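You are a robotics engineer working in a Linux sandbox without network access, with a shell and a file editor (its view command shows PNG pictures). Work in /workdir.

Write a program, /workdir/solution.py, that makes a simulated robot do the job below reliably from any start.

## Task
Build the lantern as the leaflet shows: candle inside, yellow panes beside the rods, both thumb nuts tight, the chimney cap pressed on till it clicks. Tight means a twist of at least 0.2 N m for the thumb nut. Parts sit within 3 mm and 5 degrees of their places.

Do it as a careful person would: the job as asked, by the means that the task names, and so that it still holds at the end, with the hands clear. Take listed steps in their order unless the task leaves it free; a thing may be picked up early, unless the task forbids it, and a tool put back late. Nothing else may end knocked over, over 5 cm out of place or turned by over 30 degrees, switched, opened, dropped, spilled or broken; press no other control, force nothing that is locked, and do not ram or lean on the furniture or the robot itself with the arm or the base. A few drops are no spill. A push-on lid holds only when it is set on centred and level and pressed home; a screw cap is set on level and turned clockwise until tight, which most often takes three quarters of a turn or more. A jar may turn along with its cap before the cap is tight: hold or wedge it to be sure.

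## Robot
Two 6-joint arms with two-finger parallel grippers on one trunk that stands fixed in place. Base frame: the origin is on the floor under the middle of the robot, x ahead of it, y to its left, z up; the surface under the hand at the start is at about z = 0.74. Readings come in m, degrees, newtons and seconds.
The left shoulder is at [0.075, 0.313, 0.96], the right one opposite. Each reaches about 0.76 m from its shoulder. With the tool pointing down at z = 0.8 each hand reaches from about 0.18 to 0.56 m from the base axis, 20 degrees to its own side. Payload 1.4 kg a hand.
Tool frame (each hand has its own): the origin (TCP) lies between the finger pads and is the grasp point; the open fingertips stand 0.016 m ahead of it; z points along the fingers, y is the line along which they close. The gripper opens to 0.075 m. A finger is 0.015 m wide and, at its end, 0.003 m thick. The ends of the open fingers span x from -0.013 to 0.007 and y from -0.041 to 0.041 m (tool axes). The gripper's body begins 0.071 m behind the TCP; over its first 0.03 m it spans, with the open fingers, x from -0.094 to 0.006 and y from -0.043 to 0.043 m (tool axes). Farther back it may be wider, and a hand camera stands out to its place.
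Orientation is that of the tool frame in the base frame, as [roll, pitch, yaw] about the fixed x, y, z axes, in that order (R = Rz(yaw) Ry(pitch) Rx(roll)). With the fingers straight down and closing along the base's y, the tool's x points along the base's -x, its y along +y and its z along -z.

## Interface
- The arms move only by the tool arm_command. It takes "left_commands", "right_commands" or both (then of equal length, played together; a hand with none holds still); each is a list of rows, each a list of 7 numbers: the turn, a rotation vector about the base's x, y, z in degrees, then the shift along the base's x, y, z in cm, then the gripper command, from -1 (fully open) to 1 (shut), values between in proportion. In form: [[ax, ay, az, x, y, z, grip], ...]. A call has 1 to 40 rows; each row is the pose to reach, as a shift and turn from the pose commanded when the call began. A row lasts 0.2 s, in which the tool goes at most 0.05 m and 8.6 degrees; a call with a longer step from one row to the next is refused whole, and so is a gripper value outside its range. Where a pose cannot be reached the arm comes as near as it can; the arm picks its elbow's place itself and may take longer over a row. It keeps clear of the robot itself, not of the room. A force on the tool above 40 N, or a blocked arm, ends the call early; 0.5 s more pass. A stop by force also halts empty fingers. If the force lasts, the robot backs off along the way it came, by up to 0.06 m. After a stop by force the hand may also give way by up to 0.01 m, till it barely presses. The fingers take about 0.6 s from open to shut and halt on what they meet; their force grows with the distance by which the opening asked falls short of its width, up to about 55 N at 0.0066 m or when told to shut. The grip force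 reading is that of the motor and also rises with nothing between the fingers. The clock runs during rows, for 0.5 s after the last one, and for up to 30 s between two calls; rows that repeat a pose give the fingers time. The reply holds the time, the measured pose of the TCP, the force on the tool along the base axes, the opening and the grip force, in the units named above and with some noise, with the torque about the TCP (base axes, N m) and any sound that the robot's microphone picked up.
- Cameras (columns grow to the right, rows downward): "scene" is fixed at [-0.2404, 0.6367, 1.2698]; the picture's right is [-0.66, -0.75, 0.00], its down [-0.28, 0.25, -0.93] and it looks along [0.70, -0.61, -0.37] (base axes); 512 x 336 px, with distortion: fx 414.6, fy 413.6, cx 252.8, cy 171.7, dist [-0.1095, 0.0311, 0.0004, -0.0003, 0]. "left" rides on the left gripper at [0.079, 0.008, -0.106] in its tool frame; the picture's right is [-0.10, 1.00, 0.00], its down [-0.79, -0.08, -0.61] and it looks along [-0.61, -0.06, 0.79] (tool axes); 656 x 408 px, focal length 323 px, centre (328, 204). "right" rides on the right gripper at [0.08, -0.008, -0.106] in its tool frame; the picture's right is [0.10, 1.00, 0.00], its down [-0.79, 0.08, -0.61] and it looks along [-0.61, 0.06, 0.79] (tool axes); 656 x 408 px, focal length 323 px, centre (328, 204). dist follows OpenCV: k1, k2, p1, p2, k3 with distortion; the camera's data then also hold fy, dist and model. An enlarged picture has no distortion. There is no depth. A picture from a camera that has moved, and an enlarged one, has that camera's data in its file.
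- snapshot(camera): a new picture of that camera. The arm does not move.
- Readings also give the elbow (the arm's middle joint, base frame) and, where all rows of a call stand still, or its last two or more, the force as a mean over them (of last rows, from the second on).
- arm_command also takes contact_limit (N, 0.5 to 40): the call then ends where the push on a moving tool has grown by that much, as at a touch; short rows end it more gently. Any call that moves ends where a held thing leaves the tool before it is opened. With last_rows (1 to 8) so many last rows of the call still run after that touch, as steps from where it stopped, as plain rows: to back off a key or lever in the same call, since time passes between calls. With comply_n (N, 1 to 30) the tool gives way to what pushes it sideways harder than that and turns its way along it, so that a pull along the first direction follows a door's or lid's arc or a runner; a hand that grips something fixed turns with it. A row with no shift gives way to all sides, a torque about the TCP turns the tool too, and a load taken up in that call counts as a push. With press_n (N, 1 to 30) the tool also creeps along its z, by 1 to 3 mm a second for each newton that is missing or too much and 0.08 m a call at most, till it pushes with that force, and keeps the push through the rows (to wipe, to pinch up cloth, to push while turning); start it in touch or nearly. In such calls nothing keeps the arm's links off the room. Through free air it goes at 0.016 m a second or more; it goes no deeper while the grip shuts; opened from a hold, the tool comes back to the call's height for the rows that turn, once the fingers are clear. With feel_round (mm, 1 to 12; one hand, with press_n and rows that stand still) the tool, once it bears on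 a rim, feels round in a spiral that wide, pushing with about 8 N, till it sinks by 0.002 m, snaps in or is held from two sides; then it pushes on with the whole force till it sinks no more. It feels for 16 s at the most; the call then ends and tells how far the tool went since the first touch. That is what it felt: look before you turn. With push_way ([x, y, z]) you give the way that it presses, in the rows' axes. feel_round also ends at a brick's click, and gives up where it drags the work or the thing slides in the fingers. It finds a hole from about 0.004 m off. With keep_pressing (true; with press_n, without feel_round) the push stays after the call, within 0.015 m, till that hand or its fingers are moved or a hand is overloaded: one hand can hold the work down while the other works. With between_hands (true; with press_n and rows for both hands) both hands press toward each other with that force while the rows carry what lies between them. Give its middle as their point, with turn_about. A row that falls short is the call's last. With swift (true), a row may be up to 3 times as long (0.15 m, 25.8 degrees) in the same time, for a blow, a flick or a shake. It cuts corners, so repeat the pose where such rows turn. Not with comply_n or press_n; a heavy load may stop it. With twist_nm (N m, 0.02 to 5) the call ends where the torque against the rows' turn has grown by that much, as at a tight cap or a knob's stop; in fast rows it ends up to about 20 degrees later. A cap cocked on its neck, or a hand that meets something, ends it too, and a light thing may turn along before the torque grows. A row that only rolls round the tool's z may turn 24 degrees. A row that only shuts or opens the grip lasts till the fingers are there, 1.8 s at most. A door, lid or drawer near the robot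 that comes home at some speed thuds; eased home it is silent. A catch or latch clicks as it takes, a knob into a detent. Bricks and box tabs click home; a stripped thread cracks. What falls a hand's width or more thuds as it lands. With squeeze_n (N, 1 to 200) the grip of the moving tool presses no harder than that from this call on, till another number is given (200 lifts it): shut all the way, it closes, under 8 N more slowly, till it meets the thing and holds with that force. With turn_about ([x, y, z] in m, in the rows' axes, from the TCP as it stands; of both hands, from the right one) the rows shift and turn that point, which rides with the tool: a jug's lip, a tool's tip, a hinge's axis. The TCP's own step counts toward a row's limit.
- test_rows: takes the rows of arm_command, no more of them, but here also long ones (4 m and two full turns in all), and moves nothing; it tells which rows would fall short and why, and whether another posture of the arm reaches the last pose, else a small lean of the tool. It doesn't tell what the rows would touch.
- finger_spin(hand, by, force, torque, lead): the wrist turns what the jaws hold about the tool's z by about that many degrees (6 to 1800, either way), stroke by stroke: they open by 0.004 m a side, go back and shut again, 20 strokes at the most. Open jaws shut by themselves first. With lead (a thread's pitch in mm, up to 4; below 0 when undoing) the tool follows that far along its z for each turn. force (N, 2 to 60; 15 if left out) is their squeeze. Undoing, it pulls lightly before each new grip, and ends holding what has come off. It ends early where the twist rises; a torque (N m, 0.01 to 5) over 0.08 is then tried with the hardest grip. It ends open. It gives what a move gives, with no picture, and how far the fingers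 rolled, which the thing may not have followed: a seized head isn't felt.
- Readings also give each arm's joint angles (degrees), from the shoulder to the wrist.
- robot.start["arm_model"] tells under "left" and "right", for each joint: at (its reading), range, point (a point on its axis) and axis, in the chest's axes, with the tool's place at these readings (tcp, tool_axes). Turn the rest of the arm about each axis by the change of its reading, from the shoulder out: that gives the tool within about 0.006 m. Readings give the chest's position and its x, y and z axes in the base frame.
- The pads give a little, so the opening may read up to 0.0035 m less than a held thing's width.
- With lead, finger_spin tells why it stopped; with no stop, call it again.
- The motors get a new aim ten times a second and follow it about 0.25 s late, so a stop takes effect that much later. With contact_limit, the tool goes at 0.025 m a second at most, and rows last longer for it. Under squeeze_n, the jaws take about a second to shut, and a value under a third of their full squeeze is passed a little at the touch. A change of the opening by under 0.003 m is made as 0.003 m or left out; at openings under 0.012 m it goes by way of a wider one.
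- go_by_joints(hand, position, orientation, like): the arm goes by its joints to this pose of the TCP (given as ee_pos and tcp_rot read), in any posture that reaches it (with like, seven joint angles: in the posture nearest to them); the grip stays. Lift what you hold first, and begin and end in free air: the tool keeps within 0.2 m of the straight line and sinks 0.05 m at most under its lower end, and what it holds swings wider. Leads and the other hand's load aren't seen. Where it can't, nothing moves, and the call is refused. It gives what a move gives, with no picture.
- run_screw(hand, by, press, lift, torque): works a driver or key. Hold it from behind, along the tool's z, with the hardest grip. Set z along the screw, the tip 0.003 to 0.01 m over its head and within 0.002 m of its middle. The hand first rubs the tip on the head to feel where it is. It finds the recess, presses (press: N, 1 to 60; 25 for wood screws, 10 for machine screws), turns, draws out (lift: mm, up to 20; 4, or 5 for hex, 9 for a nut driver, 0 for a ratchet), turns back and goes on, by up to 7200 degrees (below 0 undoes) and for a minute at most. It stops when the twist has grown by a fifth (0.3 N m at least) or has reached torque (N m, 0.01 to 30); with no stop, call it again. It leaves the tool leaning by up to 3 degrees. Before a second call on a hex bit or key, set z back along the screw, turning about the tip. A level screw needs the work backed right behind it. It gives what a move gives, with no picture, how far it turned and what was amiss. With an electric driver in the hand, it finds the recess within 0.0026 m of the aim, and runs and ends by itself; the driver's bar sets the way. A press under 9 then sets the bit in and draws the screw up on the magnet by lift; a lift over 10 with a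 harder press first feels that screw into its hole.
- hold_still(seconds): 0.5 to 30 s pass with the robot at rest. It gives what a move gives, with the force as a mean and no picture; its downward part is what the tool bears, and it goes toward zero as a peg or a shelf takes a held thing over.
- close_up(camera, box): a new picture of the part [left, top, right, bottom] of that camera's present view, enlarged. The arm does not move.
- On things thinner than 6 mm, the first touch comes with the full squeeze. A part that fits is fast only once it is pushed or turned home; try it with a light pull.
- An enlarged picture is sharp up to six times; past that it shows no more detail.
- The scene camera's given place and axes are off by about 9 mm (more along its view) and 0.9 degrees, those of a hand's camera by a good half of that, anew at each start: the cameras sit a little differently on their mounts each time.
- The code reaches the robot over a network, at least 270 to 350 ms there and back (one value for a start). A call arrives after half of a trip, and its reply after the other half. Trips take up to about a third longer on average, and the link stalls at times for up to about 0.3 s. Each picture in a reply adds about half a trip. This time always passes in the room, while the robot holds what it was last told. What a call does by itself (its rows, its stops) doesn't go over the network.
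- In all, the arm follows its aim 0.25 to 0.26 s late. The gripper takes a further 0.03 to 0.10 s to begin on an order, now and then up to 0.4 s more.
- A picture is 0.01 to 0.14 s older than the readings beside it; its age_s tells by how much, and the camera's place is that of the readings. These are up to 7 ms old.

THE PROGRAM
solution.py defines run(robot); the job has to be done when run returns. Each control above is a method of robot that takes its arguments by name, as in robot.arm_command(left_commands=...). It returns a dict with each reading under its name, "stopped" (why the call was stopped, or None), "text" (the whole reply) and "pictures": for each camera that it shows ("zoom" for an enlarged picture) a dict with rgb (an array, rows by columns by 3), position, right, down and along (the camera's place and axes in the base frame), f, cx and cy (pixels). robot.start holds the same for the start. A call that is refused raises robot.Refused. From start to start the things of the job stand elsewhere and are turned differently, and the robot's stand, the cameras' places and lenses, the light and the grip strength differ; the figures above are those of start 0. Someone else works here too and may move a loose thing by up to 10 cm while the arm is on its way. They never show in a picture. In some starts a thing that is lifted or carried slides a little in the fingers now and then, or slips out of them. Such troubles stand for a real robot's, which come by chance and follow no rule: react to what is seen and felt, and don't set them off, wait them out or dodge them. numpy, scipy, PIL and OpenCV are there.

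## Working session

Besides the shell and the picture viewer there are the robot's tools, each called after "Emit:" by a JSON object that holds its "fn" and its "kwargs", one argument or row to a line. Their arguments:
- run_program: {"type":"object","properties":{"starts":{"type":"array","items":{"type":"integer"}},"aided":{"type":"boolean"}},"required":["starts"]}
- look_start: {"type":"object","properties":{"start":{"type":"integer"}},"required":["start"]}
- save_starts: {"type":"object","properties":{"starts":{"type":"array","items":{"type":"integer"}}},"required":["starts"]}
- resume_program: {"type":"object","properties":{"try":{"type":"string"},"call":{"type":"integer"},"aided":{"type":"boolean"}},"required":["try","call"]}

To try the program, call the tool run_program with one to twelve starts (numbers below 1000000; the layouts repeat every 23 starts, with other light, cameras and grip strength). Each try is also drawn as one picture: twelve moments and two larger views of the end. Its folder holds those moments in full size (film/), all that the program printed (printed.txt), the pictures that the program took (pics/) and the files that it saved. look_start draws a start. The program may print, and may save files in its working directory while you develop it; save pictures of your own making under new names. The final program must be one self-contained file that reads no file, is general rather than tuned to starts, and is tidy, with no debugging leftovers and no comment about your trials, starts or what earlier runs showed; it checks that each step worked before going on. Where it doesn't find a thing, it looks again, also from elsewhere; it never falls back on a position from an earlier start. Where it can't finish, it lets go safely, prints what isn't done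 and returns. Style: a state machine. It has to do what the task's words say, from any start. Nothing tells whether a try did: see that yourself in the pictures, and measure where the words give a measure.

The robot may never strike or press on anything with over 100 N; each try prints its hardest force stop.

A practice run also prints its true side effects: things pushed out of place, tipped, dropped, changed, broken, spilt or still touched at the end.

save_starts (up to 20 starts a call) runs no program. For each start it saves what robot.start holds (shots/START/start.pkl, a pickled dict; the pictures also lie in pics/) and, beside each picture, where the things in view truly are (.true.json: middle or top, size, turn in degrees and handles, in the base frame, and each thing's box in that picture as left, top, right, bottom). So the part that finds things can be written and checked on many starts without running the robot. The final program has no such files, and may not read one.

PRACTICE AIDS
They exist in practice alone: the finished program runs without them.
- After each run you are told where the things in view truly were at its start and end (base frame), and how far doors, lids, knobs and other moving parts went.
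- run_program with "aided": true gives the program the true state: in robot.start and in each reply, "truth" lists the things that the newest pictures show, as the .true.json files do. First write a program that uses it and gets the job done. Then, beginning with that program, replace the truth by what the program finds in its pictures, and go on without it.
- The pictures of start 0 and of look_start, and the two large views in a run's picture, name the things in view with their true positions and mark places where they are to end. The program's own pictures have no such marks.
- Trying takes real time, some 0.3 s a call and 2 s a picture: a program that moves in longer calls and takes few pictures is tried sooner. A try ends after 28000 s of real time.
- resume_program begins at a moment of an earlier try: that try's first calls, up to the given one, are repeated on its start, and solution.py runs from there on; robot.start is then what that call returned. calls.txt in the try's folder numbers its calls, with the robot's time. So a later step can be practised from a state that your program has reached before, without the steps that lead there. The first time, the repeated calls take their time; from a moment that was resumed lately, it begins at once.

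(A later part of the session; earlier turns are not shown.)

```bash
cd /workdir && cat src/55_arm* src/60_workplace*
```

```text
# ---------------------------------------------------------------- the arms


class Trouble(Exception):
    """A step went wrong in a way that another attempt may put right."""


Lens = namedtuple("Lens", "size f centre")


def read_tool(reply, hand):
    R = Rotation.from_euler("xyz", reply[f"{hand}_tcp_rot"], degrees=True).as_matrix()
    return pose(reply[f"{hand}_ee_pos"], R)


def read_camera(data):
    axes = np.column_stack([data["right"], data["down"], data["along"]])
    return pose(data["position"], Rotation.from_matrix(axes).as_matrix())


class Arm:
    """One arm. Its joints are springs with friction: forces are made by aiming past the wanted
    angles, and a fading shake frees the joints where the tool has to stand exactly."""

    SHAKE = vec(1, 1, -1, 1, 1, 1)
    FADE = (1, -0.85, 0.7, -0.6, 0.5, -0.4, 0.3, -0.2, 0.1, 0)
    FRICTION = vec(0.15, 0.6, 0.2, 0.2, 0.1, 0.1)
    GENTLY = 0.5
    OPEN = 75 * MM

    def __init__(self, robot, hand, calibration):
        self.robot, self.hand, self.calibration = robot, hand, calibration
        self.held, self.busy_with, self.grip = None, None, -1.0
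        data = robot.start["pictures"][hand]
        self.lens = Lens(vec(*np.shape(data["rgb"])[1::-1]), data["f"], vec(data["cx"], data["cy"]))
        self.read(robot.start)
        self.take_stock()

    def read(self, reply):
        self.q = backward(self.hand, read_tool(reply, self.hand))
        self.opening = reply[f"{self.hand}_opening"]

    def take_stock(self):
        """Go on from the measured pose."""
        self.goal, self.commanded = self.q, forward(self.hand, self.q)

    @property
    def pose(self):
        return self.calibration.tool(self.hand, self.q)

    @property
    def aimed(self):
        """The pose that the tool was last sent to."""
        return self.calibration.tool(self.hand, self.goal)

    @property
    def camera(self):
        return self.calibration.camera(self.hand, self.q)

    @property
    def shape(self):
        return hand_shape(self.opening, True)

    def joints(self, T):
        return self.calibration.joints(self.hand, T)

    def room(self, T):
        return joint_room(self.joints(T))

    def aim(self, q, push=(0, 0, 0), at=(0, 0, 0)):
        """The pose to command so that at the angles q the tool bears its load and pushes."""
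        torques = joint_torques(self.hand, q, push, at)
        if self.held:
            centre = apply(self.held.local, self.held.shape.middle)
            torques += joint_torques(self.hand, q, Z * self.held.kind.weight, centre)
        return forward(self.hand, np.clip(q + torques / JOINT_SPRING, JOINT_LOW, JOINT_HIGH))

    def row(self, aim, start):
        rotation = turn_of(aim[:3, :3] @ start[:3, :3].T)
        return [float(v) for v in (*rotation, *100 * (origin(aim) - origin(start)), self.grip)]

    def play(self, joints, push=(0, 0, 0), at=(0, 0, 0), **options):
        self.goal = joints[-1]
        send({self: [self.aim(q, push, at) for q in joints]}, **options)

    def line(self, T, stride, start=None):
        """Joint angles along a straight line, a stride apart."""
        start = self.aimed if start is None else start
        step = step_between(start, T)
        count = int(max(length(step[:3]), length(step[3:]) * 4 * MM) / stride) + 1
        return [self.joints(between(start, T, (k + 1) / count)) for k in range(count)]

    def move(self, T, stride=15 * MM, **options):
        """Go straight to a pose, leading each joint by what its friction would hold it back."""
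        joints = self.line(T, stride)
        lead = self.FRICTION * np.clip((joints[-1] - self.q) / 0.5, -1, 1)
        self.play([q + lead for q in joints], **options)
        self.goal = joints[-1]

    def settle(self, lead_in, size=1.0):
        """Go along the joint angles and come to rest exactly on the last; for free air only."""
        q = lead_in[-1]
        self.play([*lead_in, *(q + size * f * self.SHAKE for f in self.FADE)])
        miss = self.q - q
        trust = np.clip(np.abs(miss).max() / 0.3 - 0.3, 0.2, 1)
        self.commanded = forward(self.hand, backward(self.hand, self.commanded) + trust * miss)
        return length(origin(self.pose) - origin(self.aimed))

    def grips(self, kind):
        """Whether the fingers are shut on something as thick as this kind of thing."""
        return self.grip > 0.99 and max(kind.width - 4, kind.width / 2) < self.opening / MM < kind.width + 3

    def grip_for(self, opening):
        return float(np.clip(1 - 2 * opening / self.OPEN, -1, 1))

    def set_fingers(self, opening, **options):
        self.grip = self.grip_for(opening)
        self.play([self.goal], **options)

    def shut(self, squeeze):
        self.set_fingers(0, squeeze_n=squeeze)
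        self.play([self.goal] * 2)


def send(moves, **options):
    """Command each arm's list of poses, all arms together, with one or more rows for a pose."""
    arms = list(moves)
    stages = [[arm.commanded for arm in arms]]
    for aims in zip(*moves.values()):
        pairs = list(zip(stages[-1], aims))
        steps = np.array([step_between(*pair) for pair in pairs]).reshape(-1, 2, 3)
        count = int((np.linalg.norm(steps, axis=2) / (0.045, 7.5)).max()) + 1
        stages += [[between(*pair, (k + 1) / count) for pair in pairs] for k in range(count)]
    while len(stages) > 1:
        rows = np.array([[arm.row(aim, arm.commanded) for arm, aim in zip(arms, aims)]
                         for aims in stages[1:41]])
        count = int((np.linalg.norm(rows[:, :, :3], axis=2).max(1) < 120).cumprod().sum())
        commands = {f"{arm.hand}_commands": rows[:count, k].tolist() for k, arm in enumerate(arms)}
        reply, stages = arms[0].robot.arm_command(**commands, **options), stages[count:]
        stopped = reply["stopped"] or next((key for key in reply if "out of reach" in key), None)
        for arm, aim in zip(arms, stages[0]):
            arm.commanded = aim
            arm.read(reply)
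            if stopped:
                arm.take_stock()
        if stopped:
            raise Trouble(stopped)
# ---------------------------------------------------------------- the workplace


class Thing:
    """A part or a fixture; it rides on its parent, which may be another thing or an arm."""

    def __init__(self, kind, T, parent=None):
        self.kind, self.shape = kind, kind.shape
        self.parent, self.local, self.fitted, self.lost = parent, T, False, False
        self.slot = None

    @property
    def pose(self):
        return self.local if self.parent is None else self.parent.pose @ self.local

    @property
    def centre(self):
        return apply(self.pose, self.shape.middle)

    def put(self, T, parent=None):
        self.local, self.parent = T if parent is None else inverse(parent.pose) @ T, parent


class Workplace:
    """The two arms and the things that are known to be around them; plans moves between them."""

    MARGIN = 22 * MM
    CLEAR_SIGHT = 20.0

    def __init__(self, robot):
        self.robot = robot
        self.calibration = Calibration({
            hand: inverse(read_tool(robot.start, hand)) @ read_camera(robot.start["pictures"][hand])
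            for hand in ROOTS})
        self.left, self.right = self.arms = [Arm(robot, hand, self.calibration) for hand in ROOTS]
        self.things = []

    def other(self, arm):
        return self.right if arm is self.left else self.left

    def named(self, name):
        return [thing for thing in self.things if thing.kind.name == name]

    @property
    def base(self):
        return self.named("base")[0]

    @property
    def rack(self):
        return self.named("rack")[0]

    def group(self, thing):
        """A thing with all that rides on it."""
        return [other for other in self.things if thing in (other, other.parent)]

    def whole(self, thing):
        """What a thing stands in, or else the thing itself."""
        return thing.parent if thing.parent in self.things else thing

    def obstacles(self, *ignored):
        return [Blocker(PLATFORM, np.eye(4), 10 * MM),
                *(Blocker(thing.shape, thing.pose, 0) for thing in self.things if thing not in ignored)]

    def other_hand(self, arm):
        other = self.other(arm)
        return Blocker(other.shape, other.pose, 30 * MM)

    def gap(self, bodies, T, obstacles, limit=MARGIN):
        """How far bodies (shape and pose on the tool) stay from everything, the tool being at T."""
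        gap = limit
        for shape, local in bodies:
            place = T @ local
            gap = min(gap, apply(place, shape.corners)[:, 2].min() - TABLE)
            for other in obstacles:
                reach = max(gap, 1 * MM) + other.margin
                gap = min(gap, gap_between(shape, place, other.shape, other.pose, reach) - other.margin)
        return gap

    @staticmethod
    def bodies(arm):
        return [(arm.shape, np.eye(4))] + ([(arm.held.shape, arm.held.local)] if arm.held else [])

    def route(self, arm, goal):
        """Joint angles that take the tool to the goal, clear of everything; None if no way is found."""
        bodies, obstacles = self.bodies(arm), [*self.obstacles(arm.held), self.other_hand(arm)]
        ends = [arm.aimed, goal]
        end_gaps = [self.gap(bodies, T, obstacles) - 3 * MM for T in ends]
        if end_gaps[1] < -3 * MM:
            return None
        lowest = min(T[2, 3] for T in ends) - 5 * MM

        def free(q):
            T = self.calibration.tool(arm.hand, q)
            needed = min(self.MARGIN, *(gap + 0.15 * length(origin(T) - origin(end))
                                        for gap, end in zip(end_gaps, ends)))
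            return T[2, 3] > lowest and T[0, 3] < 0.72 and self.gap(bodies, T, obstacles) > needed - 0.1 * MM

        first, last, chance = arm.goal, arm.joints(goal), np.random.default_rng(0)
        stops = [arm.joints(rise(T, height)) for T in ends for height in (0.02, 0.04, 0.07, 0.1, 0.15)]
        stops += [first + share * (last - first) + chance.normal((0, -0.5, -0.3, 0, 0, 0)) * size
                  for share, size in itertools.product((0, 0.5, 1), np.geomspace(4, 30, 40))]
        return shortest_way(np.vstack([first, last, np.clip(stops, JOINT_LOW + 2, JOINT_HIGH - 2)]), free)

    def travel(self, arm, T, exact=False, ask_way=True):
        if not exact and near(arm.aimed, T, 5 * MM, 2):
            return
        path = self.route(arm, T)
        if path is None and ask_way:
            self.park(self.other(arm))
            path = self.route(arm, T)
        if path is None:
            raise Trouble(f"no free way for the {arm.hand} arm")
        if exact:
            arm.settle(path)
        else:
            arm.play(path)

    def park(self, arm):
        self.travel(arm, pose((0.29, ROOTS[arm.hand][1], 1.04), tool_axes(0, 20)), ask_way=False)

    def vantage(self, arm, subject, points, distance, elevation, azimuth=None, tried=(), others=()):
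        """A pose of the tool from which its camera shows the points, unlike the views tried."""
        target, mount = points.mean(0), self.calibration.mount(arm.hand)
        if azimuth is None:
            azimuth = heading(target - ROOTS[arm.hand])
        options = []
        for turned_by, steep, stretch, roll in itertools.product(
                range(-120, 121, 15), range(22, 90, 8), (0.8, 1, 1.2, 1.45, 1.75), range(-70, 71, 35)):
            sight = toward(azimuth + turned_by, -steep)
            cost = np.square([turned_by / 35, (steep - elevation) / 16, math.log(stretch) / 0.3, roll / 45]).sum()
            cost += sum(8 * math.exp((sight @ old - 1) / 0.06) for old in tried)
            options.append((cost, sight, roll, target - sight * distance * stretch))
        bodies, obstacles = self.bodies(arm), [*self.obstacles(arm.held), *others]
        blockers = [*self.blockers(arm, subject)[1:], *(other._replace(margin=0) for other in others)]
        foreground = np.array([(target[0] - 0.07, target[1], TABLE)])
        best, least = None, math.inf
        for cost, sight, roll, eye in sorted(options, key=lambda option: option[0]):
            if cost >= least:
                break
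            R = turn(sight * roll) @ tool_axes(heading(sight), angle_between(sight, -Z) - self.CLEAR_SIGHT)
            T = pose(eye - R @ origin(mount), R)
            if arm.room(T) > 5 and self.gap(bodies, T, obstacles, 0.03) > 0.029:
                cost += 12 * hidden(eye, points, blockers).mean() + 6 * PLATFORM.hides(eye, foreground, 0)[0]
                if cost < least:
                    best, least = T, cost
        if best is None:
            raise Trouble(f"no place for the {arm.hand} arm to look from")
        return best

    def blockers(self, arm, subject):
        """What may hide the subject's things from an arm's camera."""
        other = self.other(arm)
        return [Blocker(other.shape, other.pose, 6 * MM), Blocker(PLATFORM, np.eye(4), 0),
                *(Blocker(thing.shape, thing.pose, 1 * MM) for thing in self.things
                  if thing not in subject and thing.shape is not BOARD)]

    def look(self, arm, points=None, most=4.0):
        """A picture from the arm's camera, enlarged as far as the points stay in it."""
        if points is None:
            data = self.robot.snapshot(camera=arm.hand)["pictures"][arm.hand]
        else:
            box = zoom_box(arm.lens, arm.camera, points, most)
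            data = self.robot.close_up(camera=arm.hand, box=box)["pictures"]["zoom"]
        given = self.calibration.given_mounts[arm.hand]
        arm.q = backward(arm.hand, read_camera(data) @ inverse(given))
        picture = Picture(data, arm.camera)
        picture.mask_out(hand_shape(arm.opening), arm.pose, picture.f / 60)
        picture.tag = (arm.hand, self.robot.calls, arm.q)  #DBG
        return picture


def shortest_way(stops, free):
    """The shortest way from the first of these joint angles to the second, by way of any others."""
    strides = (stops[:, None] - stops) / JOINT_STRIDE
    costs, counts = np.linalg.norm(strides, axis=2) + 1, np.abs(strides).max(2).astype(int) + 1

    @lru_cache(maxsize=None)
    def passable(a, b):
        steps = np.linspace(stops[a], stops[b], 2 * counts[a, b] + 1)[1:-1]
        return all(free(steps[k]) for k in np.argsort((np.arange(len(steps)) * 0.618 + 0.5) % 1))

    for stop in range(2, len(stops)):
        if not passable(0, 1) and not free(stops[stop]):
            costs[stop] = costs[:, stop] = np.inf
    for _ in range(500):
        onward, legs = dijkstra(costs, indices=1, return_predecessors=True)[1], []
        if onward[0] < 0:
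            break
        while not legs or legs[-1][1] != 1:
            start = legs[-1][1] if legs else 0
            legs.append((start, onward[start]))
        blocked = next((leg for leg in legs if not passable(*leg)), None)
        if blocked is None:
            return [q for a, b in legs for q in np.linspace(stops[a], stops[b], counts[a, b] + 1)][1:]
        costs[blocked] = costs[blocked[::-1]] = np.inf
    return None


def zoom_box(lens, place, points, most):
    size, seen = lens.size, apply(inverse(place), points)
    pixels = seen[:, :2] / np.maximum(seen[:, 2:], 0.02) * lens.f + lens.centre
    low, high = np.clip(pixels.min(0) - 14, 0, size), np.clip(pixels.max(0) + 14, 0, size)
    half = size / 2 * np.clip(((high - low) / size).max(), 1 / most, 0.98)
    middle = np.clip((low + high) / 2, half, size - half)
    return [float(v) for v in (*(middle - half), *(middle + half))]
```

```bash
cd /workdir && cat src/65_finding* src/70_handling*
```

```text
# ---------------------------------------------------------------- finding things

REGION = vec(0.14, -0.62), vec(0.72, 0.6)
# Places from which a hand looks round: x, y, heading and tilt.
LOOKOUTS = {"left": [(0.28, 0.24, -8, 27), (0.29, 0.16, -20, 14), (0.29, 0.36, 5, 18), (0.24, 0.2, -30, 0)],
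            "right": [(0.28, -0.17, 5, 26), (0.3, -0.16, 5, 13), (0.3, -0.34, 0, 18), (0.24, -0.2, 30, 0)]}


def attitudes(kind, step):
    """The ways in which a part may lie."""
    spins = np.arange(0, kind.spin or 1, step)
    found = [turn(Z * spin) for spin in spins]
    for lean in kind.leans[1:]:
        headings = np.arange(0, 1 if lean == 180 else 360, step if lean > 45 else 2 * step)
        found += [turn(Z * way) @ turn(Y * lean) for way in headings]
    return found


def spots_of(kind, picture, within):
    """Spots in the patches of a part's colour that a picture shows within a mask."""
    height, least = TABLE + min(kind.shape.extent[2], 0.03), min(0.2 * kind.shape.radius ** 2, 3e-4)
    mask = (picture.colours[kind.colours[0]] & within).astype(np.uint8)
    mask = cv2.morphologyEx(mask, cv2.MORPH_OPEN, np.ones((3, 3), np.uint8))
    labels = cv2.connectedComponents(mask)[1]
    v, u = np.nonzero(labels)
    spots, labels = picture.at_height(np.column_stack([u, v]), height), labels[v, u]
    areas = picture.local(spots)[:, 2] ** 3 / (picture.eye[2] - height) / picture.f ** 2
    inside = ((spots[:, :2] > REGION[0]) & (spots[:, :2] < REGION[1])).all(1)
    found = []
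    for label in np.nonzero(np.bincount(labels, areas * inside) > least)[0]:
        patch, area = spots[inside & (labels == label)], areas[inside & (labels == label)]
        cells = ((patch - patch.min(0)) // 0.065).astype(int) @ (1, 100, 0)
        found += [patch[cells == cell].mean(0) for cell in np.unique(cells)
                  if area[cells == cell].sum() > least]
    return found


class Finder(Workplace):
    """Finds things in the pictures of the hand cameras and keeps the calibration up to date."""

    def see_fingers(self, arm):
        given, shape = self.calibration.given_mounts[arm.hand], hand_shape(arm.opening)
        data = self.robot.snapshot(camera=arm.hand)["pictures"][arm.hand]
        picture = Picture(data, given, 0.05 * MM)
        guesses = [pose(Z * depth * MM) for depth in (-12, -4, 4, 12)]
        start = best_first(search(picture, shape, guesses, 40, 4, keep_height=False))[0][1]
        fit = fit_edges([picture], shape, np.eye(4), spread(5 * MM, 0.35), [start], (20, 12, 6, 3))
        note("fingers", [picture], shape, fit)  #DBG
        if fit.share > 0.8:
            self.calibration.see_fingers(arm.hand, inverse(given) @ fit.pose, fit.info)
        return fit.share > 0.8

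    def look_round(self, arm, number):
        """Go to a lookout and take a picture."""
        x, y, yaw, tilt = LOOKOUTS[arm.hand][number]
        self.travel(arm, pose((x, y, 1.0 + 0.002 * tilt), tool_axes(yaw, tilt)))
        picture = self.look(arm)
        picture.blockers = self.blockers(arm, ())
        return picture

    def floor(self, spot):
        """The height of what lies under a spot."""
        for name, top in (("base", 24), ("board", 10), ("rack", 10)):
            for thing in self.named(name):
                if not thing.lost and (np.abs(apply(inverse(thing.pose), spot)[:2]) < thing.shape.extent[:2]).all():
                    return TABLE + top * MM
        return TABLE

    def resting(self, picture, shape, R, spot):
        """The pose of a part that is turned by R, rests on what is under it and is seen at a spot."""
        corners = (shape.corners - shape.middle) @ R.T
        foot = corners[corners[:, 2] < corners[:, 2].min() + 0.3 * MM].mean(0)
        pixel = picture.pixels(spot)
        spot = picture.at_height(pixel, TABLE + 5 * MM - foot[2])
        spot = picture.at_height(pixel, self.floor(spot + foot) - foot[2])
        return pose(spot - R @ shape.middle, R)

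    def doubt(self, arm, T, shift, angle):
        """The covariance of a thing's seen pose, with so much doubt of its own."""
        return self.calibration.doubt(arm.hand, arm.q, T) + spread(shift, angle)

    def find_large(self, arm, picture, kind, shape):
        """The best fit of one of the large, upright things in a picture."""
        guesses, within = [], picture.unclaimed()
        for spot in spots_of(kind, picture, within):
            place = vec(*spot[:2], self.floor(spot))
            guesses += [pose(place, R) for R in attitudes(kind, 10)]
        found = best_first(search(picture, shape, guesses, 54, 3))[:30]
        found = best_first([(score * picture.coloured(shape, T, kind.colours, within), T)
                            for score, T in found])
        best = None
        for _, T in found[:4]:
            doubt = self.doubt(arm, T, vec(12, 12, 3) * MM, vec(1, 1, 5))
            fit = locate(picture, shape, T, doubt, rounds=2)
            if picture.coloured(shape, fit.pose, kind.colours, within) > 0.55 and fit.count > 40:
                best = max(best or fit, fit, key=lambda f: f.share)
                if best.share > 0.88:
                    break
        note(f"large {kind.name}", [picture], shape, best)  #DBG
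        return best if best and best.share > 0.6 else None

    def frame(self, thing):
        """A thing with what stands firmly on it: the things, and their joint shape."""
        things = [thing, *(other for other in self.group(thing)
                           if other is not thing and other.shape in (POST, ROOF))]
        shape = Shape(thing.shape.smooth)
        for other in things:
            shape.add(other.shape, np.eye(4) if other is thing else other.local)
        return things, shape

    def anchor(self, arm, picture):
        """Place a picture by the base that it shows, and learn from the difference."""
        things, shape = self.frame(self.base)
        picture.blockers, picture.slack = self.blockers(arm, things), 0.1 * MM
        doubt = self.doubt(arm, self.base.pose, 0, 0)
        fit = locate(picture, shape, self.base.pose, doubt, rounds=5)
        good = fit.share > 0.78 and fit.count > 60
        note("anchor", [picture], shape, fit, step_between(self.base.pose, fit.pose), Quiet((self.base.pose, doubt)))  #DBG
        if good:
            seen = inverse(picture.place) @ fit.pose
            self.calibration.see_base(arm.hand, arm.q, seen, fit.info)
            picture.place = self.base.pose @ inverse(seen)
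        picture.slack = 0.25 * MM if good else 1.5 * MM
        return good

    def lookouts(self, first):
        """Pictures from one lookout after the other, those of the given arm first."""
        for arm in (first, self.other(first)):
            for number in range(len(LOOKOUTS[arm.hand])):
                yield arm, self.look_round(arm, number)

    def find_base(self):
        base, shape = self.base, self.frame(self.base)[1]
        seen = self.find_fixture(self.right, base.kind, shape, base)
        before = yaw_of(base.pose)
        self.calibration.place_base(flat_pose(*seen[:2, 3], TABLE, before + wrap(yaw_of(seen) - before, 180)), 15 * MM, 4)

    def view_base(self, arm, swing_by, elevation):
        things, shape = self.frame(self.base)
        points = apply(self.base.pose, shape.corners)
        azimuth = heading(self.base.centre - ROOTS[arm.hand]) + swing_by
        self.travel(arm, self.vantage(arm, things, points, 0.3, elevation, azimuth))
        return self.anchor(arm, self.look(arm, points, 2))

    def find_fixture(self, first, kind, shape, stale=None):
        """The pose of a large thing; stale is that thing, if it was known to be somewhere else."""
        for arm, picture in self.lookouts(first):
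            picture.blockers = self.blockers(arm, self.group(stale) if stale else ())
            fit = self.find_large(arm, picture, kind, shape)
            if fit and fit.share > 0.75:
                spot = picture.at_height(picture.pixels(origin(fit.pose)), TABLE)
                return fit.pose if kind.shape is ROOF else flat_pose(*spot, yaw_of(fit.pose))
        raise Trouble(f"the {kind.name} is nowhere to be seen")

    def seen_at(self, kind, T):
        """Where two views show a part that is thought to be near the pose T; None if they don't."""
        shape, spot = kind.shape, apply(T, kind.shape.middle)
        arm = self.nearest_arm(spot)
        pictures = self.two_views(arm, spot, shape.radius + 15 * MM, [])
        doubt = self.doubt(arm, T, 4 * MM, 2)
        starts = [locate(picture, shape, T, doubt, 0.8).pose for picture in pictures]
        fit = fit_edges(pictures, shape, T, doubt, starts, (6, 4, 3))
        coloured = max(picture.coloured(shape, fit.pose, kind.colours, picture.clear > 0) for picture in pictures)
        note(f"seen_at {kind.name}", pictures, shape, fit, step_between(T, fit.pose), coloured)  #DBG
        return fit.pose if fit.share > 0.72 and fit.count > 25 and coloured > 0.2 else None

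    def nearest_arm(self, spot):
        return min(self.arms, key=lambda arm: length(spot - ROOTS[arm.hand]) + bool(arm.held))

    def two_views(self, arm, spot, radius, tried):
        points = spot + radius * np.vstack([np.eye(3), -np.eye(3)]) * (0.4, 0.4, 0.1) + Z * 5 * MM
        pictures = []
        for elevation in (54, 36):
            self.travel(arm, self.vantage(arm, (), points, 0.24, elevation, tried=tried))
            picture = self.look(arm, spot + 2.5 * (points - spot), 3.5)
            picture.blockers = self.blockers(arm, ())
            pictures.append(picture)
            tried.append(unit(spot - picture.eye))
        return pictures

    def candidates(self, picture, kinds):
        """Where small parts of these kinds may be, likeliest first."""
        within, found = picture.unclaimed(), []
        for kind in kinds:
            for spot in spots_of(kind, picture, within):
                guesses = [self.resting(picture, kind.shape, R, spot) for R in attitudes(kind, 30)]
                reach = 0.8 * kind.shape.radius * picture.f / length(spot - picture.eye)
                for score, T in best_first(search(picture, kind.shape, guesses, reach, 1))[:3]:
                    score *= picture.coloured(kind.shape, T, kind.colours, within)
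                    found.append((score, apply(T, kind.shape.middle)))
        spots = []
        for score, spot in best_first(found):
            if score > 0.03 and all(length(spot - other) > 25 * MM for _, other in spots):
                spots.append((score, spot))
        return [spot for _, spot in spots]

    def identify(self, pictures, kinds, spot):
        """The part that two views of a spot show: its kind and its fit."""
        tried = []
        for kind in kinds:
            shape, turns, found = kind.shape, attitudes(kind, 15), []
            for picture in pictures:
                guesses = [self.resting(picture, shape, R, spot) for R in turns]
                pixels_per_metre = picture.f / length(spot - picture.eye)
                scale = int(np.clip(shape.radius * pixels_per_metre / 20, 2, 4))
                found.append(search(picture, shape, guesses, 0.025 * pixels_per_metre, scale))
            ranked = best_first([(sum(score for score, _ in views), [T for _, T in views])
                                 for views in zip(*found)])
            for lean in kind.leans:
                for _, starts in [entry for entry in ranked if abs(lean_of(entry[1][0]) - lean) < 1][:2]:
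                    doubt = spread(6 * MM, vec(1, 1, 8) * (10 if lean % 180 else 1))
                    fit = fit_edges(pictures, shape, between(*starts, 0.5), doubt, starts, (12, 8, 5, 3))
                    coloured = max(picture.coloured(shape, fit.pose, kind.colours, picture.clear > 0)
                                   for picture in pictures)
                    tried.append((fit.share * min(1, 2 * coloured) + 0.03 * (lean == 0), kind, fit))
        score, kind, fit = best_first(tried)[0]
        note(f"identify {kind.name}", pictures, kind.shape, fit, Quiet((spot,)), [(round(s, 2), k.name, round(lean_of(f.pose))) for s, k, f in best_first(tried)[:5]])  #DBG
        return score, kind, fit.pose

    def examine(self, spot, kinds):
        """Look closely at a spot; gives the part that lies there, or None."""
        arm, tried = self.nearest_arm(spot), []
        for _ in range(2):
            pictures = self.two_views(arm, spot, max(kind.shape.radius for kind in kinds) + 15 * MM, tried)
            score, kind, T = self.identify(pictures, kinds, spot)
            if score > 0.76:
                return Thing(kind, squared(kind, wick_up(pictures, T) if kind.shape is CANDLE else T))
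            if score < 0.6:
                break
            spot = apply(T, kind.shape.middle)
        return None

    def find_small(self, wanted):
        """Look for parts, given as a list of names with one entry for each, till all are found."""
        wanted, examined = list(wanted), []
        for _, picture in self.lookouts(self.left if "post" in wanted else self.right):
            for colour in ("brass", "white", "red"):
                kinds = [KINDS[name] for name in sorted(set(wanted)) if KINDS[name].colours[0] == colour]
                count = sum(KINDS[name] in kinds for name in wanted)
                spots = [spot for spot in self.candidates(picture, kinds)
                         if sum(length(spot - old) < 20 * MM for old in examined) < 2]
                for spot in spots[:count]:
                    if any(length(spot - thing.centre) < 20 * MM for thing in self.things):
                        continue
                    examined.append(spot)
                    thing = self.examine(spot, kinds)
                    if thing and thing.kind.name in wanted and not any(
                            length(thing.centre - other.centre) < 12 * MM for other in self.things):
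                        wanted.remove(thing.kind.name)
                        self.things.append(thing)
                        say("found", thing.kind.name, thing.pose)  #DBG
            if not wanted:
                return
        raise Trouble(f"not to be seen: {', '.join(wanted)}")


def squared(kind, T):
    """The same pose of a round part, but with its y axis level."""
    axis = T[:3, 2]
    if kind.spin or abs(axis[2]) > 0.9999:
        return T
    across = unit(np.cross(Z, axis))
    return pose(origin(T), np.column_stack([np.cross(across, axis), across, axis]))


def wick_up(pictures, T):
    """Of a candle's two poses, end for end, the one in which the pictures show its wick."""
    def evidence(P):
        wick = apply(P, [(0, 0, z * MM) for z in np.linspace(60.5, 65, 6)])
        seen = []
        for picture in pictures:
            pixels = picture.pixels(wick)
            shown = picture.shows(pixels) & ~hidden(picture.eye, wick, [*picture.blockers, Blocker(CANDLE, P, 0)])
            if shown.sum() > 3:
                size = int(3 * MM * picture.f / length(wick[0] - picture.eye)) | 1
                light = picture.tones[:, :, 0]
                around = cv2.morphologyEx(light, cv2.MORPH_CLOSE, np.ones((size, size)))
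                thin = cv2.dilate(1 - (light + 0.01) / (around + 0.01), np.ones((size, size)))
                seen.append(np.median(sample(thin, pixels[shown][None])))
        return np.mean(seen) if seen else 0.3
    flipped = T @ pose(2 * CANDLE.middle, turn(Y * 180))
    say("wick", evidence(T), evidence(flipped), T)  #DBG
    return max(T, flipped, key=evidence)
# ---------------------------------------------------------------- handling things

LIFT = 35 * MM
TILTS = (0, 10, -10, 20, -20, 30, -30, 45, -45, 60, -60, 75, -75, 90, -90, 120, -120, 135, -135)

# grip: the tool's pose in the thing's frame; end: the pose that the thing is taken to.
Plan = namedtuple("Plan", "arm grip end")


def grips(kind, tilts):
    """The ways to hold a thing, best first: a cost, and the grips that its symmetry makes alike."""
    period, found = kind.spin or kind.sides, []
    sides = range(0, 360 if any(kind.hold[:2]) else period, kind.sides)
    for tilt, shallower, side in itertools.product(tilts, (0, 4), sides):
        R = tool_axes(side, tilt)
        G = pose((kind.hold - R[:, 2] * (kind.depth + shallower)) * MM, R)
        alike = [pose(R=turn(Z * spin)) @ G for spin in range(0, 360, period)]
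        found.append(((tilt / 25) ** 2 + shallower, alike))
    return sorted(found, key=lambda entry: entry[0])


def wide_for(kind):
    """The opening with which the fingers go round a thing."""
    return min(Arm.OPEN, (kind.width + 22) * MM)


def narrow_for(kind):
    """The opening with which the fingers leave a thing."""
    return (kind.width + 12) * MM


def backed(T, kind):
    """The tool's pose T, drawn back till the fingers are clear of a thing."""
    top = kind.shape.corners[:, 2].max() - kind.hold[2] * MM
    return T @ pose(-Z * max(45 * MM, top + 28 * MM))


class Handler(Finder):
    """Takes hold of things, carries them and slides them over the table."""

    def strain(self, arm, kind, T, opening, obstacles, lift=0.0):
        """How awkward it is to hold something with the tool at T and to lift it from there;
        infinite if the arm or the room does not allow it."""
        poses, room, gap = [T, backed(T, kind), rise(T, lift)], math.inf, 12 * MM
        for P in poses:
            room = min(room, arm.room(P))
            if room < 3:
                return math.inf
        for P in poses:
            gap = self.gap([(hand_shape(opening, True), np.eye(4))], P, obstacles, gap)
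            if gap < 1.5 * MM:
                return math.inf
        return 16 / room + 10 * MM / gap + (arm.joints(T)[5] / 90) ** 2

    def plan(self, thing, target, arms, tilts=TILTS, lift=LIFT):
        """The best way to take a thing to the target in one grip, or None."""
        kind, here = thing.kind, self.obstacles()
        there = [*self.obstacles(thing), Blocker(thing.shape, target, 0)]
        best, least = None, math.inf
        for (cost, alike), arm in itertools.product(grips(kind, tilts), arms):
            if cost + 2 > least:
                break
            first = [self.strain(arm, kind, thing.pose @ G, wide_for(kind), here, LIFT) for G in alike]
            if cost + min(first) < least:
                last = [self.strain(arm, kind, target @ G, narrow_for(kind), there, lift) for G in alike]
                if cost + min(first) + min(last) < least:
                    grip, least = alike[np.argmin(first)], cost + min(first) + min(last)
                    best = Plan(arm, grip, target @ alike[np.argmin(last)] @ inverse(grip))
        return best

    def sweeps(self, thing, way):
        """The things that one would brush by sliding a thing through these poses."""
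        return [other for other in self.things if other not in self.group(thing) and any(
            gap_between(thing.shape, T, other.shape, other.pose, 15 * MM) < 15 * MM for T in way)]

    def plan_slide(self, thing, way, arms):
        """The best plans, one for each arm, to slide a thing through the poses; None if there are none."""
        kind, group, choices = thing.kind, self.group(thing), []
        stages = [(T, [*self.obstacles(*group), *(Blocker(part.shape, T @ inverse(thing.pose) @ part.pose, 0)
                                                  for part in group)])
                  for T in (way[0], way[-1], way[len(way) // 2])]
        for arm in arms:
            choices.append([])
            for cost, alike in grips(kind, (0, 10, 20, 30, 40, 50)):
                G = min(alike, key=lambda G: length(origin(way[-1] @ G) - ROOTS[arm.hand]))
                for T, obstacles in stages:
                    if cost < math.inf:
                        cost += self.strain(arm, kind, T @ G, wide_for(kind), obstacles) / 2
                if cost < math.inf:
                    choices[-1].append((cost, Plan(arm, G, way[-1])))
        hand = hand_shape(wide_for(kind), True)
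        for team in sorted(itertools.product(*choices), key=lambda team: sum(cost for cost, _ in team)):
            places = [(plan.grip, backed(plan.grip, kind)) for _, plan in team]
            if len(team) == 1 or all(gap_between(hand, A, hand, B, 0.04) > 0.035
                                     for A, B in itertools.product(*places)):
                return [plan for _, plan in team]
        return None

    def refresh(self, arm, thing):
        """Look at a thing, or at what it stands in, and put its pose right; tells if it is there."""
        whole = self.whole(thing)
        things, shape = self.frame(whole)
        picture = self.look(arm, apply(whole.pose, shape.corners), 3)
        if whole is self.base:
            return self.anchor(arm, picture)
        picture.blockers = self.blockers(arm, things)
        doubt = self.doubt(arm, whole.pose, vec(3, 3, 0.5) * MM, vec(0.5, 0.5, 2))
        fit = locate(picture, shape, whole.pose, doubt, enough=0.8)
        note(f"refresh {whole.kind.name}", [picture], shape, fit, step_between(whole.pose, fit.pose))  #DBG
        if fit.share < 0.68 or fit.count < 30:
            return False
        whole.put(fit.pose)
        return True

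    def take_hold(self, thing, plans):
        kind = thing.kind
        for arm, grip, _ in plans:
            arm.grip = arm.grip_for(wide_for(kind))
            self.travel(arm, backed(thing.pose @ grip, kind), exact=True, ask_way=arm is plans[0].arm)
            if not self.refresh(arm, thing):
                self.whole(thing).lost = True
                raise Trouble(f"the {kind.name} is not where it was")
        for arm, grip, _ in plans:
            T, arm.busy_with = thing.pose @ grip, kind
            above = between(backed(T, kind), T, 0.2)
            arm.settle([*arm.line(above, 10 * MM), *arm.line(T, 10 * MM, above)], Arm.GENTLY)
            say("at grasp", step_between(T, arm.pose))  #DBG
            arm.shut(kind.squeeze)
            say("shut", arm.opening, step_between(T, arm.pose))  #DBG
        if not all(plan.arm.grips(kind) for plan in plans):
            thing.lost = self.whole(thing).lost = True
            raise Trouble(f"the fingers missed the {kind.name}")

    def let_go(self, kind, *arms):
        """Take the strain off what the fingers hold, open them and draw back."""
        send({arm: [arm.aim(arm.q)] * 2 for arm in arms})
        for arm in arms:
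            arm.goal, arm.held = arm.q, None
            arm.set_fingers(narrow_for(kind))
        for arm in arms:
            arm.busy_with = None
            arm.move(backed(arm.aimed, kind), 8 * MM)

    def pick_up(self, thing, plan, lift=LIFT):
        arm = plan.arm
        self.take_hold(thing, [plan])
        thing.put(arm.pose @ centred(thing.kind, inverse(arm.pose) @ thing.pose, inverse(plan.grip)), arm)
        arm.held = thing
        arm.move(rise(arm.aimed, lift), 7 * MM)
        if not arm.grips(thing.kind):
            raise Trouble(f"the {thing.kind.name} slipped out of the fingers")

    def slide(self, thing, way, plans):
        """Slide a thing through the poses, pulling as hard as its friction turns out to need."""
        self.take_hold(thing, plans)
        arms, force = [plan.arm for plan in plans], thing.kind.weight / len(plans)
        grips_now = [inverse(thing.pose) @ arm.pose for arm in arms]
        for T in [*way[1:], *[way[-1]] * 4]:
            ends = [T @ grip for grip in grips_now]
            pulls = [level(origin(end) - origin(arm.pose)) for arm, end in zip(arms, ends)]
            if max(map(length, pulls)) < 5 * MM:
                continue
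            low = Z * (0.5 * thing.kind.hold[2] * MM)
            send({arm: [arm.aim(arm.joints(between(arm.pose, end, share)), unit(pull) * force - Z, -low @ end[:3, :3])
                        for share in (0.25, 0.5, 0.75, 1, 1)] for arm, end, pull in zip(arms, ends, pulls)})
            lag = np.mean([(origin(end) - origin(arm.pose)) @ unit(pull) for arm, end, pull in zip(arms, ends, pulls)])
            force = float(np.clip(force + 90 * lag, 0, 12))
            say("slide", T, force, *(step_between(end, arm.pose) for arm, end in zip(arms, ends)), [a.opening for a in arms])  #DBG
        miss = np.mean([origin(arm.pose) - origin(end) for arm, end in zip(arms, ends)], axis=0)
        if thing is self.base:
            self.calibration.place_base(shifted(way[-1], level(miss)), 4 * MM, 3)
        else:
            thing.put(shifted(way[-1], level(miss)))
        self.let_go(thing.kind, *arms)
        if not self.refresh(arms[0], thing):
            thing.lost = True
            raise Trouble(f"the {thing.kind.name} did not come along")


def centred(kind, found, planned):
    """Where a thing comes to lie in the tool's frame as the fingers shut on it."""
    point = apply(found, vec(*kind.hold) * MM) * (1, 0, 1)
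    return pose(point - planned[:3, :3] @ kind.hold * MM, planned[:3, :3])
```

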